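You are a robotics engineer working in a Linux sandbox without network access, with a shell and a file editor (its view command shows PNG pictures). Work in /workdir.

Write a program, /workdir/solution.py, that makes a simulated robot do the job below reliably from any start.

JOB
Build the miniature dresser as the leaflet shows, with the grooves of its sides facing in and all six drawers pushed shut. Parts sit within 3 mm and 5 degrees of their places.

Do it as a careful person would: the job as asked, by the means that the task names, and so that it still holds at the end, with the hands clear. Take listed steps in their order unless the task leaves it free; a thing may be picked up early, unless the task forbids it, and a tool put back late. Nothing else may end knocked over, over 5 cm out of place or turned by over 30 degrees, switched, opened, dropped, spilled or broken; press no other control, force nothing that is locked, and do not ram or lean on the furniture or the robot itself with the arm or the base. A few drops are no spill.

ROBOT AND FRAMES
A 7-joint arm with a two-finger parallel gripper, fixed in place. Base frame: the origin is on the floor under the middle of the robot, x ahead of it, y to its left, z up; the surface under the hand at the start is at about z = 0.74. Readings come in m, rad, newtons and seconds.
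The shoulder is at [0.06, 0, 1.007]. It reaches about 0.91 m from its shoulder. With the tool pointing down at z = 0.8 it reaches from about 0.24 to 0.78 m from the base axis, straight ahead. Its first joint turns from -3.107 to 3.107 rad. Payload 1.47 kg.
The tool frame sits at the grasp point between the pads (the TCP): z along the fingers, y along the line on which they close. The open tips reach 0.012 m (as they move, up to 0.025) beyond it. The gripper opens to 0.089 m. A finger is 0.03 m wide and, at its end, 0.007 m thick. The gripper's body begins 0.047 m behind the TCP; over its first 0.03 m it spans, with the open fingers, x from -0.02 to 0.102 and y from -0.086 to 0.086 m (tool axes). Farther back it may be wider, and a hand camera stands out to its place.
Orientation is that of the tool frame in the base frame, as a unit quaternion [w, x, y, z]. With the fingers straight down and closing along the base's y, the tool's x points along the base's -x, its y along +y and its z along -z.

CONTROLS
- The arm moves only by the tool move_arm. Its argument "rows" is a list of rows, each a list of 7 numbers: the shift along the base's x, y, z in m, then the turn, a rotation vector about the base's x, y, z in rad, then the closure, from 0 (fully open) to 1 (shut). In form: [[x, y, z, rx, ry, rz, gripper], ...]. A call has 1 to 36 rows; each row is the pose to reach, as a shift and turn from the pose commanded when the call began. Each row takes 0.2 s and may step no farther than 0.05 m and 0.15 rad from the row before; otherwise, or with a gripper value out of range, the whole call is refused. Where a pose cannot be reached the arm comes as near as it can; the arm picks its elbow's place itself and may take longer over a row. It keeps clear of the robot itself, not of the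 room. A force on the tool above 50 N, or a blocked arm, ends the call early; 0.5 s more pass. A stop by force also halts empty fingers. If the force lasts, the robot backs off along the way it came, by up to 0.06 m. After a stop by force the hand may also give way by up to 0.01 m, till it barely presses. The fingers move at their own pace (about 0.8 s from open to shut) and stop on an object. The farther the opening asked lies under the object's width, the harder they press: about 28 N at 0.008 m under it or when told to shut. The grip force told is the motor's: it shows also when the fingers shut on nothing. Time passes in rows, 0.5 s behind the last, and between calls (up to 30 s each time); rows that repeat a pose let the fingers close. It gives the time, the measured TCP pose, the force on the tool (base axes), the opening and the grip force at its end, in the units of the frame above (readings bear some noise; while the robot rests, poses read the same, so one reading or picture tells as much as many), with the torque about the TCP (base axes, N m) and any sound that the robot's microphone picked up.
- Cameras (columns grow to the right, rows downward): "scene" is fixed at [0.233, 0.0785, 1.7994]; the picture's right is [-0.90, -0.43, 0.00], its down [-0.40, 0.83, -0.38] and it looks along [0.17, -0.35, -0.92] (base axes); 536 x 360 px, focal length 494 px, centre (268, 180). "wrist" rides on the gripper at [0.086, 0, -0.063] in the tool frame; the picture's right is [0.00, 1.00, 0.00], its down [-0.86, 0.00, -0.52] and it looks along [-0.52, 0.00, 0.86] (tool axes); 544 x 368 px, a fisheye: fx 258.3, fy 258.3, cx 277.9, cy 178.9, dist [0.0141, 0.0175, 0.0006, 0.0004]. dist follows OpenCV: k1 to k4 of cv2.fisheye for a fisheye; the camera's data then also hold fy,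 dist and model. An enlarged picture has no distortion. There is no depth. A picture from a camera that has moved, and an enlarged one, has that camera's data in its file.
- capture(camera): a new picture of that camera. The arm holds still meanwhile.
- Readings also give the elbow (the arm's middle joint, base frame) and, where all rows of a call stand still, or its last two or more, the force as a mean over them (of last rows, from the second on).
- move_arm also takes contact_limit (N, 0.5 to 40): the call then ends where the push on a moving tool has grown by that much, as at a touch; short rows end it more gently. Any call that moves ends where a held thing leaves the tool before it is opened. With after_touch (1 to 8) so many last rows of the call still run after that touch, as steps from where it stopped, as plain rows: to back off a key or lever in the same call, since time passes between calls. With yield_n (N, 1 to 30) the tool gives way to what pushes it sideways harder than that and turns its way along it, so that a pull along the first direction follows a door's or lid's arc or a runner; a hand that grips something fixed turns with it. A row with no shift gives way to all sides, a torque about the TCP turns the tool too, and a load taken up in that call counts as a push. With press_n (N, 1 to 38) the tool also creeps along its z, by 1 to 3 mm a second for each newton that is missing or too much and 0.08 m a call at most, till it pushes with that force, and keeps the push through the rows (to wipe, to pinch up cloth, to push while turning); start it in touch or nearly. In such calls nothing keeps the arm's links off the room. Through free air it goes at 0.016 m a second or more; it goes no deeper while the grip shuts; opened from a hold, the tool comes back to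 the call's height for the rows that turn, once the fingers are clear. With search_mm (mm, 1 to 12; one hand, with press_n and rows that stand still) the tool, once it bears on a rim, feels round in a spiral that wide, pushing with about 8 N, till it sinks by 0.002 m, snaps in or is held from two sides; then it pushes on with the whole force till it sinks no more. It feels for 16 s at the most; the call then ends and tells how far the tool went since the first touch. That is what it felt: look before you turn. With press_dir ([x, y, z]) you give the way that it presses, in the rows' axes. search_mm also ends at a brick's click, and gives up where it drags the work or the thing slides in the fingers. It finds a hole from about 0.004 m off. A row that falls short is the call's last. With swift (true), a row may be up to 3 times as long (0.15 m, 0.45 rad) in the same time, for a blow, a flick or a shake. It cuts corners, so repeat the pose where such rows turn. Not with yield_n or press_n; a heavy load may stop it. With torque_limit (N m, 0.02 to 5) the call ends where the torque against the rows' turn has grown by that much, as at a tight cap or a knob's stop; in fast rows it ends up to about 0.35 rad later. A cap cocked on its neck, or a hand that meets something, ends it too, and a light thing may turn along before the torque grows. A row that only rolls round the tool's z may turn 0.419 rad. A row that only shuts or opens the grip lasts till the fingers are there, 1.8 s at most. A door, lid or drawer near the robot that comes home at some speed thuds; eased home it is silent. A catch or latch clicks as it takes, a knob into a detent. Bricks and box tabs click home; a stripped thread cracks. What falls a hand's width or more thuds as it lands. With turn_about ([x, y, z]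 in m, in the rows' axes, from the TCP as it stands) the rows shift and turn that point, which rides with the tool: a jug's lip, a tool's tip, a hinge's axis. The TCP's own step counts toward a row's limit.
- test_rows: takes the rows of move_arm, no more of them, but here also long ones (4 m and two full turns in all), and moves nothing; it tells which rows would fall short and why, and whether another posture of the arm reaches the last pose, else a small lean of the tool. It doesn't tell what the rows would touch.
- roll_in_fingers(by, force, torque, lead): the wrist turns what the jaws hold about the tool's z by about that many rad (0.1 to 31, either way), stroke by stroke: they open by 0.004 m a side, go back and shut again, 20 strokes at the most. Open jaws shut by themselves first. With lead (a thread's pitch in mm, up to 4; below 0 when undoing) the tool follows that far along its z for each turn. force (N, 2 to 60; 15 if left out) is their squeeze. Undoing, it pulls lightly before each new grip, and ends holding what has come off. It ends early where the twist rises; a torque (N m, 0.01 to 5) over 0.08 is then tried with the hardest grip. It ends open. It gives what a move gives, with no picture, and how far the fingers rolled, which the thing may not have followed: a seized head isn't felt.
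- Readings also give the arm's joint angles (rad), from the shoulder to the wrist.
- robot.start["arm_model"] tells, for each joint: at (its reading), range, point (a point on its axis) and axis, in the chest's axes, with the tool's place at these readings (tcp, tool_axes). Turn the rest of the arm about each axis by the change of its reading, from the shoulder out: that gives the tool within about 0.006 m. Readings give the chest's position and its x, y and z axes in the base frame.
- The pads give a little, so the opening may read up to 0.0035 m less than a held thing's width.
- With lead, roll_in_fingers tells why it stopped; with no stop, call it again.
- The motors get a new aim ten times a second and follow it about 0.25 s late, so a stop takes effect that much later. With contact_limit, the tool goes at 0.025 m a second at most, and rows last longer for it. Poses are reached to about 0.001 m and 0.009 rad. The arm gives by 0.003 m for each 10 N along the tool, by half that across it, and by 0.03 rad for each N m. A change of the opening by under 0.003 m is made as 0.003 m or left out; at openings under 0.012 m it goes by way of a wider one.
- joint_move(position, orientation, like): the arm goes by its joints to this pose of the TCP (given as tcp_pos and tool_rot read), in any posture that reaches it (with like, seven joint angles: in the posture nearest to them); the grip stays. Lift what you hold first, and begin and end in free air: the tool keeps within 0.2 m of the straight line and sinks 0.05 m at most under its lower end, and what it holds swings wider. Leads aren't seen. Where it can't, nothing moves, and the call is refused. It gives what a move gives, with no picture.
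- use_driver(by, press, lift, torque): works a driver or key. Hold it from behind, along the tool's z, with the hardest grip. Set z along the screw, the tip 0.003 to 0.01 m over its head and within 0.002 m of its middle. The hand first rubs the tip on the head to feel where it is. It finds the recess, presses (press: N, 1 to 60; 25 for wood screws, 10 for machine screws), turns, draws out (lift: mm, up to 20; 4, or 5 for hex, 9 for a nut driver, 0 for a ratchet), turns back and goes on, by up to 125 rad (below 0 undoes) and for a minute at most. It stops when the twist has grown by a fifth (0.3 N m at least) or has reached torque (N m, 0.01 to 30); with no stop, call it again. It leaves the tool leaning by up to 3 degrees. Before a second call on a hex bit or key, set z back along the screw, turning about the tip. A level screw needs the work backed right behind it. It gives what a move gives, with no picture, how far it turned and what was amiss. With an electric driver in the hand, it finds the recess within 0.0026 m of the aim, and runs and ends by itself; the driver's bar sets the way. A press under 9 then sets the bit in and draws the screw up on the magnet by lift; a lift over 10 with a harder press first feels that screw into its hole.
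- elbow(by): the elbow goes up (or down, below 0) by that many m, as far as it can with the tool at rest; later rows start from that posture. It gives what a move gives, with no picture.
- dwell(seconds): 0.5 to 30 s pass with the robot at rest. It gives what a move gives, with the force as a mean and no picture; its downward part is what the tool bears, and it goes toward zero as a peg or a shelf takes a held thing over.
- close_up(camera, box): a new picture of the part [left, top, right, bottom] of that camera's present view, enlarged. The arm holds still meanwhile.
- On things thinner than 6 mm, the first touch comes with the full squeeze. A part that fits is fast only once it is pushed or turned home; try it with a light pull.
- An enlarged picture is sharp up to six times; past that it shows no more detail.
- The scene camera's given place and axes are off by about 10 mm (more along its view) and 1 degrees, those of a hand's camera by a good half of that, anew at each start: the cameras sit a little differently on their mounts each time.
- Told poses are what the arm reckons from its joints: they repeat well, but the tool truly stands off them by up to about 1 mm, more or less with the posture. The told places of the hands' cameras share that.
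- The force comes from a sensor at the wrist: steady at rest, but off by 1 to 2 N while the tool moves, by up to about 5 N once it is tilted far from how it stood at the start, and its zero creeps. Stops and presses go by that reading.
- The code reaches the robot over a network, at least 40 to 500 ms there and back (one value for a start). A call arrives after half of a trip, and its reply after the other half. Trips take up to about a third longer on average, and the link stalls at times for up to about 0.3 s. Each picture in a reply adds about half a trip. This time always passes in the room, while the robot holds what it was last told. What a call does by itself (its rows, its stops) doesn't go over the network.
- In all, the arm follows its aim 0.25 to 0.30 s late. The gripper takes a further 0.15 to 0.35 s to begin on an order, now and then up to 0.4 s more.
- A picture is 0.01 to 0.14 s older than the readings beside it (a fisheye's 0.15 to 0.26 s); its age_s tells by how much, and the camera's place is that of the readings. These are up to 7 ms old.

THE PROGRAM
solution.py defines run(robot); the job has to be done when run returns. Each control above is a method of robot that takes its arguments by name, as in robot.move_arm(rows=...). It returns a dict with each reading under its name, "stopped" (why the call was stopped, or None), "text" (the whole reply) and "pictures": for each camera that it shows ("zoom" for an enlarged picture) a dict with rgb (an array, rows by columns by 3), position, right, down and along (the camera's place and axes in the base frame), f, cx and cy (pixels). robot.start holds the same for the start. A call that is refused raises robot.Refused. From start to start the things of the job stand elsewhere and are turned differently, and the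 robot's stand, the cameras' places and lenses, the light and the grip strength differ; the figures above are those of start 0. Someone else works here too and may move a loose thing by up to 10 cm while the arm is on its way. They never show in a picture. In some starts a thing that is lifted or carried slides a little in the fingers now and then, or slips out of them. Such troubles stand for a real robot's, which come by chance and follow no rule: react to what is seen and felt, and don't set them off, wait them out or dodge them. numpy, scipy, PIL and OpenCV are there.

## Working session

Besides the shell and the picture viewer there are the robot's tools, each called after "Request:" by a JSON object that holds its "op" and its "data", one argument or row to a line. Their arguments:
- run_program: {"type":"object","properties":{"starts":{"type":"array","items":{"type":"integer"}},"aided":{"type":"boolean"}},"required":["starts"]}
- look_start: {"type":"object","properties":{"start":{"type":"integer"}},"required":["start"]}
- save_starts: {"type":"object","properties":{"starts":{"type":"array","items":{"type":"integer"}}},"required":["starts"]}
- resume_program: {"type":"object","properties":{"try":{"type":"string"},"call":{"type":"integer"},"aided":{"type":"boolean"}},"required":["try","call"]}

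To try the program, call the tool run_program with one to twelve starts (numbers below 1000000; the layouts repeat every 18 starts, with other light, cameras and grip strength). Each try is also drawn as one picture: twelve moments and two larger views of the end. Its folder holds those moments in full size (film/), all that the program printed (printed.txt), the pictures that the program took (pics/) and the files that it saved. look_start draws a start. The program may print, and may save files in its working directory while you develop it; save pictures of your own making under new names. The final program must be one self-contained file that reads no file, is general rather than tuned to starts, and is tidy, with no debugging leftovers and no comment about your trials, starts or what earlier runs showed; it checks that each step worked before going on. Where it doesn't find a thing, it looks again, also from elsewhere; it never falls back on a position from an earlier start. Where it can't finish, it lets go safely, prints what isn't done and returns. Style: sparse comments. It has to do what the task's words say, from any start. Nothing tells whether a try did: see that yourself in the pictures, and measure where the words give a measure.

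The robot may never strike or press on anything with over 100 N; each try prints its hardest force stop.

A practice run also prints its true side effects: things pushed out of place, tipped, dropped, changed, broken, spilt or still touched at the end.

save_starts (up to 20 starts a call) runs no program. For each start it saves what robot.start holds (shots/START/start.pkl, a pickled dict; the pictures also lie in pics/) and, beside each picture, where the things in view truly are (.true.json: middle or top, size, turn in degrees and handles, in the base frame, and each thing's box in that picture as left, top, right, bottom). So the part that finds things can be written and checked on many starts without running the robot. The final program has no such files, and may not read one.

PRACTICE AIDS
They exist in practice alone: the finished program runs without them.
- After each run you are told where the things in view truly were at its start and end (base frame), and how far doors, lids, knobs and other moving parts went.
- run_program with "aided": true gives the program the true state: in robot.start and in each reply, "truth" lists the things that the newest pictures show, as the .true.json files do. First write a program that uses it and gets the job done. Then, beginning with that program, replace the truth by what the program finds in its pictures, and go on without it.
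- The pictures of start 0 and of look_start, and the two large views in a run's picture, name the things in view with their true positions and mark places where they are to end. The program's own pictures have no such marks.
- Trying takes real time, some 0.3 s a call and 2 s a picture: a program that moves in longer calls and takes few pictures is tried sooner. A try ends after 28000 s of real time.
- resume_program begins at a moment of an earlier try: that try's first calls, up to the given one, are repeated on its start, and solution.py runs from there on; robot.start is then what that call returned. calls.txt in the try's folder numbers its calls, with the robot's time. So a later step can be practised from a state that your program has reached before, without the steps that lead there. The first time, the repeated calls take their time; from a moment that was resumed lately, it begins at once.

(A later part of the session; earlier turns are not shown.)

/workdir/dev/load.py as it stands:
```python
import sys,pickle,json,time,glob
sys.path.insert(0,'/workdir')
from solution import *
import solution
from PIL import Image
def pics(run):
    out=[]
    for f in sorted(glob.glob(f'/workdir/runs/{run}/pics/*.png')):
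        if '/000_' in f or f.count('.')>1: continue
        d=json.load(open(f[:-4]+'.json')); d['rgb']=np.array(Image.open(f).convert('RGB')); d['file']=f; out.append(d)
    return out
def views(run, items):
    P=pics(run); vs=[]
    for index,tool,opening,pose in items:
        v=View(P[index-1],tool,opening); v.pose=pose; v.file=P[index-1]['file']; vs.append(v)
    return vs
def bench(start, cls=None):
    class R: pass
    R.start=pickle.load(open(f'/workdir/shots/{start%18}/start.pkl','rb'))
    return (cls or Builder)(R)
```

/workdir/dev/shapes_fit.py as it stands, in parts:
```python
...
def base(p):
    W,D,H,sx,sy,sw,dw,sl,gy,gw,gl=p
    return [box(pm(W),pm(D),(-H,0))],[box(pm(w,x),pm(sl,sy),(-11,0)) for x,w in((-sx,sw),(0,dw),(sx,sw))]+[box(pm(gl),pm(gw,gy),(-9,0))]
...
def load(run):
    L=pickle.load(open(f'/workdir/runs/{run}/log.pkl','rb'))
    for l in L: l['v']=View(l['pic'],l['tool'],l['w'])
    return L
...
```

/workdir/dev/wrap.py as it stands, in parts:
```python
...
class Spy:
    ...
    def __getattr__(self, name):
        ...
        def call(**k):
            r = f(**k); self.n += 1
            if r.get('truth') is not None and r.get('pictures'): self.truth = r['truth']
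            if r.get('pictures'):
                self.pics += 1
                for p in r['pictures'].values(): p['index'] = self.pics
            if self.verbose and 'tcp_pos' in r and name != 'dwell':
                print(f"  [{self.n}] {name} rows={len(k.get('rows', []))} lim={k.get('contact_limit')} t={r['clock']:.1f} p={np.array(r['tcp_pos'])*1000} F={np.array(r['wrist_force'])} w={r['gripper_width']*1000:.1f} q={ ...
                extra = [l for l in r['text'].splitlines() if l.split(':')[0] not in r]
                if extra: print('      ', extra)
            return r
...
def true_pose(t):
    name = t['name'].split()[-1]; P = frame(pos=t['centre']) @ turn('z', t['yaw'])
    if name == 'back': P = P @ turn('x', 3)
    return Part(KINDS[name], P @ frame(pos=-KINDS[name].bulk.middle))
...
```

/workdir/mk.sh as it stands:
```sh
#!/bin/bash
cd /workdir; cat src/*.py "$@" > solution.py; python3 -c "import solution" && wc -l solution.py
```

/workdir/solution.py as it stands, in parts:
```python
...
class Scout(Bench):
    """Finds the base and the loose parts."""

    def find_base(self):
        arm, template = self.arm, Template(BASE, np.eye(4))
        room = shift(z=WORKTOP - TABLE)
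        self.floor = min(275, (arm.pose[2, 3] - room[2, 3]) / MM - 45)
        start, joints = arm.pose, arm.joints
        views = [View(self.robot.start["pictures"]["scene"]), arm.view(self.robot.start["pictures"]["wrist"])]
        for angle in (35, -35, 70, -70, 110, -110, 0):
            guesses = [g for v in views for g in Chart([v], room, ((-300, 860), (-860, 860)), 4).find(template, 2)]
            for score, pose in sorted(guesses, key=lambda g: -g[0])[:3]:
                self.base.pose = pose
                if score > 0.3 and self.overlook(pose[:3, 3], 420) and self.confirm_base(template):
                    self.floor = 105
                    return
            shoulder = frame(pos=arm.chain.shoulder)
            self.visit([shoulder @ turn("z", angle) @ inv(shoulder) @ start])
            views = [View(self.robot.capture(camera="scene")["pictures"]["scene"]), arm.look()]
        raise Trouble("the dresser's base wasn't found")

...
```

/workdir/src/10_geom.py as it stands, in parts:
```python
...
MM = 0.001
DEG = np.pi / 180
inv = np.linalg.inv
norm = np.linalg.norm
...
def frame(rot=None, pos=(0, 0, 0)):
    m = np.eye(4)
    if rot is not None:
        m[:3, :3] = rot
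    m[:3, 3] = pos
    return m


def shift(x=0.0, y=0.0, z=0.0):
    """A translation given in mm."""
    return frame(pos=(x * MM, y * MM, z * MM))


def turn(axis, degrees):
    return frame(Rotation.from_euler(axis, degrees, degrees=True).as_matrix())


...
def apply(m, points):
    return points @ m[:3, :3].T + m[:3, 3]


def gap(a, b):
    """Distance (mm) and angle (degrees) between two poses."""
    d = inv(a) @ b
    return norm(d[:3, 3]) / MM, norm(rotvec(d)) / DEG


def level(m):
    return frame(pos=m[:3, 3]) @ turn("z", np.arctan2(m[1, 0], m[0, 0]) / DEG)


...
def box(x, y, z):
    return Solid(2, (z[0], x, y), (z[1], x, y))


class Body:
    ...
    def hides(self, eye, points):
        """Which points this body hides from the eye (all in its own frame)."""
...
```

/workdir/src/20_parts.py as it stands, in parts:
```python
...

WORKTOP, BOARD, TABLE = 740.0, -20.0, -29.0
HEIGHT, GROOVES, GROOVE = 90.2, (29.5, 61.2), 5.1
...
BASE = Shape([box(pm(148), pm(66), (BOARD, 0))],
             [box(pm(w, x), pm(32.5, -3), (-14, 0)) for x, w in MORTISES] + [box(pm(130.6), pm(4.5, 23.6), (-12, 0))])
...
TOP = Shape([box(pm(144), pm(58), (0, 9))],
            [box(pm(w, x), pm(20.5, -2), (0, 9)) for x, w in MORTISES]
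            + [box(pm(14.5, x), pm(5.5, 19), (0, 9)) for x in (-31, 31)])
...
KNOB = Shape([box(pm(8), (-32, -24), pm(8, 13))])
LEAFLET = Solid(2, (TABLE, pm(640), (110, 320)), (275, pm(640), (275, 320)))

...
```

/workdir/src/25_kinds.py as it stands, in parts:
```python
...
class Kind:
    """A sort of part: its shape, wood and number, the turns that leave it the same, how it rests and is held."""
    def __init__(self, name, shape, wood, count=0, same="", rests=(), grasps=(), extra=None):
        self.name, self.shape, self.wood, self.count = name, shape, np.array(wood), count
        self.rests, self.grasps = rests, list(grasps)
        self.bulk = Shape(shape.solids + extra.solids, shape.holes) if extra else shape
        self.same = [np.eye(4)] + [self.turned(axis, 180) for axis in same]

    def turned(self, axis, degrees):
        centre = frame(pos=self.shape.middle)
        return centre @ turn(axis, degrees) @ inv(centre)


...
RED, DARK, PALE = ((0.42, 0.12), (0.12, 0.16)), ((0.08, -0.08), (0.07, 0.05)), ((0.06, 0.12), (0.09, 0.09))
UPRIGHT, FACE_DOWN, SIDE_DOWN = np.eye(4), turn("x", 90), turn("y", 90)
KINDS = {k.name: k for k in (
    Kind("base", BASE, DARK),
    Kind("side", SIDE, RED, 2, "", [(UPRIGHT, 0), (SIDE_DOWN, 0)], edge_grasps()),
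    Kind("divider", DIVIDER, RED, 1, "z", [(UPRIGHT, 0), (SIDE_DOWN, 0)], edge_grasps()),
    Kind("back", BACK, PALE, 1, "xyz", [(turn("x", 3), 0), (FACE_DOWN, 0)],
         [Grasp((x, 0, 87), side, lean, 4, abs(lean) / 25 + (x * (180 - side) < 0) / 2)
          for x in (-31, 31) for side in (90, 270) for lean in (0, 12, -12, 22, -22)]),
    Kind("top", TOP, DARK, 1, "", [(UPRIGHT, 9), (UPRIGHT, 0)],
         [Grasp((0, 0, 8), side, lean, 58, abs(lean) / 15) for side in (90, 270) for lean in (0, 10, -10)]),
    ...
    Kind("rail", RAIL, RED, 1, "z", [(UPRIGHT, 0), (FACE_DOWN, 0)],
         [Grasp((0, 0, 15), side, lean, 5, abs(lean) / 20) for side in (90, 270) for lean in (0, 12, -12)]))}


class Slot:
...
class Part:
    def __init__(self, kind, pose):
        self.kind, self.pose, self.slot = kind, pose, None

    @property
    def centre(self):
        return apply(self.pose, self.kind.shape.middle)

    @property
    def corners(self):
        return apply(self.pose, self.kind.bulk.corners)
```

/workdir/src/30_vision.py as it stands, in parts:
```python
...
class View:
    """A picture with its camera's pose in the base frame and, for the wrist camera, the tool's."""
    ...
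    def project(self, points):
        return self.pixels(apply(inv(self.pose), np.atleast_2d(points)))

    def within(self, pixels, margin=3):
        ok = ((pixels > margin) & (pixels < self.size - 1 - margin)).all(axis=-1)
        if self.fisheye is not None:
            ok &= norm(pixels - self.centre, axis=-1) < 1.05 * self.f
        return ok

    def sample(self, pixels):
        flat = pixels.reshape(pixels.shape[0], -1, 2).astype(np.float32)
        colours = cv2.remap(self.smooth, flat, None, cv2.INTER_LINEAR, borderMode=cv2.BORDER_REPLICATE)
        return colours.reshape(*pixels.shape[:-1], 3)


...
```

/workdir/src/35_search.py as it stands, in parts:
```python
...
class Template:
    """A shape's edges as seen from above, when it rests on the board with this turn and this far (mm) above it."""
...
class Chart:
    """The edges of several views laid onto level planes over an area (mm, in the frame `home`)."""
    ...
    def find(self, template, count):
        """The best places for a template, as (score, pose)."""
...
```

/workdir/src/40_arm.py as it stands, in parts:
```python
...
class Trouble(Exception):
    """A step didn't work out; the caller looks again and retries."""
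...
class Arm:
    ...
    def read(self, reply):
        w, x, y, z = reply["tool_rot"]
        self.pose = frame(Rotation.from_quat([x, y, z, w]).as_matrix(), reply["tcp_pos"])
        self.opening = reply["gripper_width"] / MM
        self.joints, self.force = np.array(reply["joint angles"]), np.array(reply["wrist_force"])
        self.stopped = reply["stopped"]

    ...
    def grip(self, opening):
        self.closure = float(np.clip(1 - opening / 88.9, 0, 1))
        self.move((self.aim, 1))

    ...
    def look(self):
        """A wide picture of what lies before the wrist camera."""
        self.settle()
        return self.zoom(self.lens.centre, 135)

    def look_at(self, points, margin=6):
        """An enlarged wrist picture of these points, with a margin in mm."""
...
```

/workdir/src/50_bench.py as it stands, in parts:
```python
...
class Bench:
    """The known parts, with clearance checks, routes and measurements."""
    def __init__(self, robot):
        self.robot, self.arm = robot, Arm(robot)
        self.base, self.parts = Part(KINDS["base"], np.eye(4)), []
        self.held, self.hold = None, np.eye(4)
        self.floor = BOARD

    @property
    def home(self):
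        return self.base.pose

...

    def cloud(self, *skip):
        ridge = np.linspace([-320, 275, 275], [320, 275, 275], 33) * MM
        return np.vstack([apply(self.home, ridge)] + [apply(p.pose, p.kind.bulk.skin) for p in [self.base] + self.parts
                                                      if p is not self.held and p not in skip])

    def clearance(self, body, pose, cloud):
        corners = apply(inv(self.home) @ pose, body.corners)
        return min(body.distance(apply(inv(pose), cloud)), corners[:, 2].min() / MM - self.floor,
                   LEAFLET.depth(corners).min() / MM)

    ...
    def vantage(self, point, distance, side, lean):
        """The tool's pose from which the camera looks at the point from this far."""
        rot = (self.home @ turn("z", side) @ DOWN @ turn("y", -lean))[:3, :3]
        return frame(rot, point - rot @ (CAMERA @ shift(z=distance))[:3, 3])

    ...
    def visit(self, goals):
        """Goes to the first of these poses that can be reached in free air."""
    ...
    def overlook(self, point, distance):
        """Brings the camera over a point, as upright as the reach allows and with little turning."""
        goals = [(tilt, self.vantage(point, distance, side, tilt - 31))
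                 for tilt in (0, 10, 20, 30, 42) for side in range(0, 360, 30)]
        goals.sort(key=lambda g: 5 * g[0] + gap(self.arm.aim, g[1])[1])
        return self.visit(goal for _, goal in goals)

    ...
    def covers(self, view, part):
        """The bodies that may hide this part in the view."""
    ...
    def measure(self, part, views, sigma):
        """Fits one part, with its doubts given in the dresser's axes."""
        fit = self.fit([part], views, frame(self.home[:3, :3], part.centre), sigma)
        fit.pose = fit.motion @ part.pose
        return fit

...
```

```bash
cd /workdir && cat > src/60_scout.py <<'EOF'
# ---------------------------------------------------------------- looking for the parts

class Scout(Bench):
    """Finds the base and the loose parts."""

    STATIONS = ([(x, 5) for x in (-340, -155, 30, 215, 400)] + [(x, -150) for x in (400, 215, 30, -155, -340)],
                [(x, y) for x, y in zip(np.linspace(-420, 460, 12), itertools.cycle((40, -190)))])

    def find_base(self):
        arm, template = self.arm, Template(BASE, UPRIGHT)
        room, start = shift(z=WORKTOP - TABLE), arm.pose
        self.floor = min(275, (start[2, 3] - room[2, 3]) / MM - 45)
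        views = [View(self.robot.start["pictures"]["scene"]), arm.view(self.robot.start["pictures"]["wrist"])]
        for angle in (35, -35, 70, -70, 110, -110, 0):
            guesses = [g for v in views for g in Chart([v], room, ((-300, 860), (-860, 860)), 4).find(template, 2)]
            for score, pose in sorted(guesses, key=lambda g: -g[0])[:3]:
                self.base.pose = pose
                if score > 0.28 and self.overlook(pose[:3, 3], 420) and self.confirm_base(template):
                    self.floor = ABOVE_ALL
                    return
            shoulder = frame(pos=arm.chain.shoulder)
            self.visit([shoulder @ turn("z", angle) @ inv(shoulder) @ start])
            views = [View(self.robot.capture(camera="scene")["pictures"]["scene"]), arm.look()]
        raise Trouble("the dresser's base wasn't found")

    def confirm_base(self, template):
        view = self.arm.look_at(self.base.corners, 50)
        pose = Chart([view], self.home, ((-160, 160), (-160, 160))).find(template, 1)[0][1]
        fits = [self.measure(Part(self.base.kind, pose @ turn("z", angle)), [view], (2, 2, 5, 0.5, 0.5, 1.5))
                for angle in (0, 180)]
        best = max(fits, key=lambda f: f.support)
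        if best.support > 0.68:
            self.base.pose = level(best.pose)
        return best.support > 0.68

    def survey(self, spots):
        views = []
        for x, y in spots:
            if self.overlook(apply(self.home, np.array([x, y, BOARD]) * MM), 310):
                if self.arm.opening < 85:
                    self.arm.grip(89)
                views.append(self.arm.look())
        return views

    # ------------------------------------------------------------ judging a guess

    def hues(self, part, points, views):
        """The hues that the views show at these points of a part."""
        colours = [np.zeros((0, 3))]
        for view in views:
            seen = apply(inv(view.pose) @ part.pose, points)
            pixels = view.pixels(seen)
            shown = view.within(pixels)
            for body, pose in self.covers(view, part):
                back = inv(pose)
                shown &= ~body.hides(back[:3, 3], apply(back, seen))
            if shown.any():
                colours.append(view.sample(pixels[shown, None])[:, 0])
        return -np.diff(np.log(np.vstack(colours) + 4), axis=1)

    def likeness(self, part, views):
        """How well the part's picture agrees with its wood, from 0 to 1."""
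        middle, doubt = part.kind.wood
        off = (self.hues(part, part.kind.shape.core, views) - self.board_hue - middle) / doubt
        return np.exp(-0.5 * (off ** 2).sum(axis=1)).sum() / max(1, len(off))

    def judge(self, part, views):
        """Fits a guess to the views, allowing for a tilt if need be, and gives its quality."""
        views = part.shown_in(views)
        if not views:
            return 0.0
        fit = self.measure(part, views, (2, 2, 2, 2, 2, 3))
        if fit.support < 0.65:
            tilted = self.measure(part, views, (2, 2, 3, 9, 9, 3))
            fit = tilted if tilted.support > fit.support + 0.08 else fit
        part.pose = fit.pose
        return (fit.support + fit.balance) / 2 * min(1.0, 0.5 + self.likeness(part, views))

    def identify(self, part, views, margin=0.0):
        """Makes the part whichever of its look-alikes the views bear out best. True if it stays as it was."""
        kind, pose, options = part.kind, part.pose, []
        for part.kind, turned in itertools.product(kind.twins, kind.turns):
            part.pose = pose @ turned
            fit = self.measure(part, views, (1.2, 1.2, 1.2, 1.5, 1.5, 1.5))
            unchanged = part.kind is kind and any(np.allclose(turned, same) for same in kind.same)
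            options.append((fit.evidence + margin * unchanged, unchanged, part.kind, fit.pose))
        _, unchanged, part.kind, part.pose = max(options, key=lambda o: o[0])
        return unchanged

    def inspect(self, part, views, doubtful):
        """Adds the views that a guess lacks: both faces of what stands on edge, a closer one of what is in doubt."""
        thin = part.pose[:3, np.argmin(part.kind.shape.high - part.kind.shape.low)]
        for normal in (thin, -thin) if abs(thin[2]) < 0.5 else ():
            rays = [v.pose[:3, 3] - part.centre for v in part.shown_in(views, 0.9)]
            if not any(0.28 < normal @ ray / norm(ray) < 0.7 for ray in rays):
                x, y, _ = normal @ self.home[:3, :3]
                if self.visit(self.vantage(part.centre, 280, np.arctan2(x, -y) / DEG + swing, tilt - 31)
                              for tilt in (26, 18) for swing in (20, -20, 45, -45)):
                    views.append(self.arm.look_at(part.corners, 50))
        if doubtful and self.overlook(part.centre, 260):
            views.append(self.arm.look_at(part.corners, 25))

    # ------------------------------------------------------------ searching

    def lacking(self, kind):
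        return sum(p.kind is kind for p in self.parts) < kind.count

    def overlaps(self, part):
        core = apply(part.pose, part.kind.shape.core)
        return any(np.mean([s.depth(apply(inv(other.pose), core)) < 2 * MM for s in other.kind.shape.solids], axis=1)
                   .sum() > 0.2 for other in [self.base] + self.parts if norm(other.centre - part.centre) < 0.1)

    def search(self, views, area):
        """Adds the parts that are lacking, as far as the views show them in the area."""
        chart = Chart(views, self.home, area, 2.5)
        for rests in (slice(0, 1), slice(1, None)):
            guesses = [Part(kind, pose) for kind in KINDS.values() if self.lacking(kind)
                       for rest in kind.rests[rests] for _, pose in chart.find(Template(kind.shape, *rest), 20)]
            guesses = [(self.judge(part, views), part) for part in guesses
                       if not self.overlaps(part) and self.likeness(part, views) > 0.3]
            for quality, part in sorted(guesses, key=lambda g: -g[0]):
                if quality < 0.38 or self.overlaps(part) or not any(map(self.lacking, part.kind.twins)):
                    continue
                self.inspect(part, views, quality < 0.56)
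                self.identify(part, part.shown_in(views))
                if self.lacking(part.kind) and self.judge(part, views) > 0.47:
                    self.parts.append(part)

    def review(self, centre=None):
        """Looks round a place, then everywhere, until it is known where each part lies."""
        self.floor, rounds = ABOVE_ALL, list(self.STATIONS)
        if centre is not None:
            x, y, _ = apply(inv(self.home), centre) / MM
            rounds.insert(0, np.clip([(x - 65, y + 40), (x + 65, y + 40), (x, y - 70)], (-440, -210), (480, 50)))
        for spots in rounds:
            views = self.survey(spots)
            if not views:
                continue
            if self.board_hue is None:
                board = np.random.default_rng(0).uniform(DECK.points.min(axis=0), DECK.points.max(axis=0), (500, 3))
                self.board_hue = np.median(self.hues(self.base, board, views), axis=0)
            for part in self.loose:
                if part.shown_in(views, 0.95) and self.judge(part, views) < 0.45:
                    self.parts.remove(part)
            low, high = np.clip([np.min(spots, axis=0) - 150, np.max(spots, axis=0) + 150], (-560, -270), (580, 150))
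            self.search(views, list(zip(low, high)))
            if not any(map(self.lacking, KINDS.values())):
                break
        self.floor = TABLE


EOF
python3 - <<'EOF'
s=open('src/20_parts.py').read()
s=s.replace("WORKTOP, BOARD, TABLE = 740.0, -20.0, -29.0","WORKTOP, BOARD, TABLE, ABOVE_ALL = 740.0, -20.0, -29.0, 105.0")
s=s.replace("LEAFLET = ","DECK = box((-407, 432), (-222, 97), (TABLE, BOARD))\nLEAFLET = ")
open('src/20_parts.py','w').write(s)

s=open('src/25_kinds.py').read()
s=s.replace("""        self.same = [np.eye(4)] + [self.turned(axis, 180) for axis in same]
""","""        self.same = [np.eye(4)] + [self.turned(axis, 180) for axis in same]
        width, depth, _ = shape.high - shape.low
        self.turns = [self.turned("z", yaw) @ self.turned("x", flip) for flip in (0, 180)
                      for yaw in range(0, 360, 90 if abs(width - depth) < 5 * MM else 180)]
        self.twins = [self]
""")
s=s.replace('''Kind("top", TOP, DARK, 1, "",''','''Kind("top", TOP, DARK, 1, "y",''')
s=s.replace("""for lean in (0, 12, -12)]))}
""","""for lean in (0, 12, -12)]))}
KINDS["side"].twins = KINDS["divider"].twins = [KINDS["side"], KINDS["divider"]]
""")
s=s.rstrip('\n')+'''

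    def shown_in(self, views, share=0.5):
        return [v for v in views if v.within(v.project(self.corners)).mean() > share]


'''
open('src/25_kinds.py','w').write(s)

s=open('src/50_bench.py').read()
s=s.replace("        self.floor = BOARD\n","        self.floor, self.board_hue = TABLE, None\n")
s=s.replace("""    def cloud(self""","""    @property
    def loose(self):
        return [p for p in self.parts if not p.slot and p is not self.held]

    def cloud(self""")
s=s.replace("""                   LEAFLET.depth(corners).min() / MM)""","""                   DECK.depth(corners).min() / MM, LEAFLET.depth(corners).min() / MM)""")
open('src/50_bench.py','w').write(s)
EOF
cat > tmp/det5.py <<'EOF'
import sys; sys.path.insert(0,'/workdir/dev')
from load import *
Bench.fit=solution._fit
for s in map(int,sys.argv[1:]):
    run=f'013_start{s}'; S=pickle.load(open(f'/workdir/runs/{run}/survey.pkl','rb')); vs=views(run,S['views'])
    truth=[true_pose(t) for t in S['truth']]; b=bench(s); b.base.pose=S['home']
    t0=time.time(); looks=[]; log=[]
    b.survey=lambda spots:list(vs); b.visit=lambda g:looks.append('v'); b.overlook=lambda *a:looks.append('o'); b.STATIONS=b.STATIONS[:1]
    J=b.judge
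    def judge(p,v):
        q=J(p,v); t=min(truth,key=lambda t:norm(t.centre-p.centre)); log.append((p.kind.name,q,norm(t.centre-p.centre)<0.006 and t.kind in p.kind.twins,b.likeness(p,v))); return q
    b.judge=judge
    b.review(); print('==',s,len(b.parts),''.join(looks),f'{time.time()-t0:.1f}s',len(log))
    print(' '.join(f'{p.kind.name[:3]}:'+(lambda t:'%.0f/%.0f'%min((gap(t.pose@x,p.pose) for x in p.kind.same),key=lambda g:g[1])+('' if t.kind is p.kind else 'WRONG'))(min(truth,key=lambda t:norm(t.centre-p.centre))) for p in b.parts))
    print(' '.join(f"{k[:3]} {min([q for n,q,ok,l in log if n==k and ok]+[1]):.2f}(l {min([l for n,q,ok,l in log if n==k and ok]+[1]):.2f})>{max([q for n,q,ok,l in log if n==k and not ok]+[0]):.2f}" for k in list(KINDS)[1:]))
EOF
./mk.sh dev/wrap.py; python3 tmp/det5.py 18 20 21 22 26 31 | sed 's/0\././g; s/  */ /g'
```

```text
1341 solution.py
== 18 15 vvvvvvvo 22.3s 99
dra:1/0 dra:1/1 sid:2/0 dra:1/1 dra:5/15 div:1/0 dra:2/1 sid:1/0 rai:2/1 top:1/0 she:3/1 she:1/0 she:1/0 dra:2/0 she:1/3
sid .54(l .58)>.31 div .45(l .56)>.36 bac .37(l .54)>.37 top .63(l .78)>.25 she .55(l .73)>.54 dra .58(l .45)>.40 rai .64(l .53)>.00
== 20 15 vvvvvvvoovvoo 27.3s 125
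sid:1/0 top:1/1 dra:1/1 sid:1/1 div:2/0 she:2/1 dra:1/1 dra:1/1 she:1/1 rai:1/2 dra:2/0 dra:4/13 she:1/1 she:2/0 dra:3/13
sid .53(l .59)>.00 div .40(l .58)>.00 bac .43(l .68)>.40 top .67(l .77)>.49 she .52(l .74)>.46 dra .35(l .32)>.45 rai .63(l .55)>.00
== 21 16 vvvvvvvovovvo 22.5s 84
dra:1/1 dra:1/1 dra:1/1 dra:1/0 dra:1/1 sid:1/0 sid:1/0 div:1/0 rai:1/2 top:1/0 she:1/2 she:1/1 she:2/3 she:1/1 dra:3/14 bac:56/90WRONG
sid .54(l .67)>.32 div .47(l .65)>.26 bac .42(l .78)>.55 top .64(l .80)>.26 she .56(l .73)>.46 dra .54(l .37)>.33 rai .66(l .59)>.00
== 22 15 vvvvvvvoovvovvovvovvo 24.2s 100
dra:1/0 dra:1/1 sid:1/0 dra:0/0 top:1/0 rai:2/2 div:1/0 dra:3/12 she:2/1 dra:2/1 dra:0/0 she:2/1 she:2/0 sid:1/1 she:1/1
sid .55(l .65)>.33 div .44(l .64)>.27 bac .35(l .53)>.44 top .67(l .78)>.28 she .52(l .50)>.45 dra .60(l .42)>.31 rai .66(l .59)>.00
== 26 16 vvvvvvooovvo 19.4s 81
dra:2/0 dra:1/1 sid:1/0 she:1/0 dra:1/180 dra:1/0 div:1/0 dra:1/1 rai:0/1 sid:1/0 she:1/1 she:0/1 she:1/1 top:1/0 dra:1/1 bac:57/90WRONG
sid .51(l .69)>.28 div .44(l .67)>.26 bac .46(l .80)>.51 top .54(l .78)>.00 she .56(l .78)>.52 dra .53(l .43)>.37 rai .64(l .61)>.00
== 31 15 vvvvvoovoovvoovvo 23.0s 84
dra:2/0 dra:1/1 dra:1/0 dra:2/1 dra:2/1 sid:1/0 rai:2/2 she:2/1 top:2/0 div:2/0 she:2/0 she:1/2 sid:1/0 dra:2/1 she:2/1
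sid .53(l .60)>.00 div .37(l .60)>.00 bac .46(l .79)>.38 top .60(l .72)>.29 she .50(l .71)>.50 dra .52(l .44)>.35 rai .63(l .57)>.00
```

```bash
cd /workdir && grep -o "w=[0-9.]*" runs/012_start3/printed.txt | sort | uniq -c | sort -k2.3n | head -30 | tr '\n' ' '; cat dev/plan_test.py dev/resume.py mk.sh
```

```text
      1 w=68.8       1 w=69.6       2 w=59.2       2 w=61.6       2 w=71.6       2 w=75.6       2 w=76.0       4 w=12.0       4 w=56.4       4 w=75.2       5 w=66.0       5 w=69.2       6 w=59.6       8 w=65.6      10 w=58.0      11 w=57.2      12 w=4.0      12 w=50.8      18 w=22.4      35 w=57.6      36 w=51.2      40 w=21.6 import sys,pickle,json,time
sys.path.insert(0,'/workdir')
from solution import *
class R:
    class Refused(Exception): pass
for i in map(int,sys.argv[1:]):
    r=R(); r.start=pickle.load(open(f'/workdir/shots/{i}/start.pkl','rb'))
    truth=sum((json.load(open(f'/workdir/shots/{i}/pics/000_{c}.true.json'))['things'] for c in ('scene','wrist')),[])
    b=Builder(r); b.base.pose=base_from_truth(truth); from_truth(b,truth); print('start',i,len(b.parts))
    for slot in SLOTS:
        t=time.time(); ps=[p for p in b.parts if p.kind is slot.kind and not p.slot]; pick=b.plan(slot,ps)
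        if pick:
            w=b.way_in(slot,pick.grasp)
            print(f'  {slot.name:22s} cost {pick.cost:.2f} g{slot.kind.grasps.index(pick.grasp)} room {pick.room}',pick.joints,w[0],round(w[1],2),f'{time.time()-t:.1f}s'); part=pick.part
        else:
            print('  ',slot.name,'NONE',len(ps), [b.way_in(slot,g) is not None for g in slot.kind.grasps]); 
            if not ps: continue
            part=ps[0]
        part.slot=slot; part.pose=b.home@slot.seat
import sys,pickle
run,call=sys.argv[1],int(sys.argv[2])
w=pickle.load(open(f'/workdir/runs/{run}/log.pkl','rb'))['marks'][call]
open('/workdir/solution.py','a').write(f'\nRESUME = {pickle.dumps(w)!r}\n')
#!/bin/bash
cd /workdir; cat src/*.py "$@" > solution.py; python3 -c "import solution" && wc -l solution.py
```

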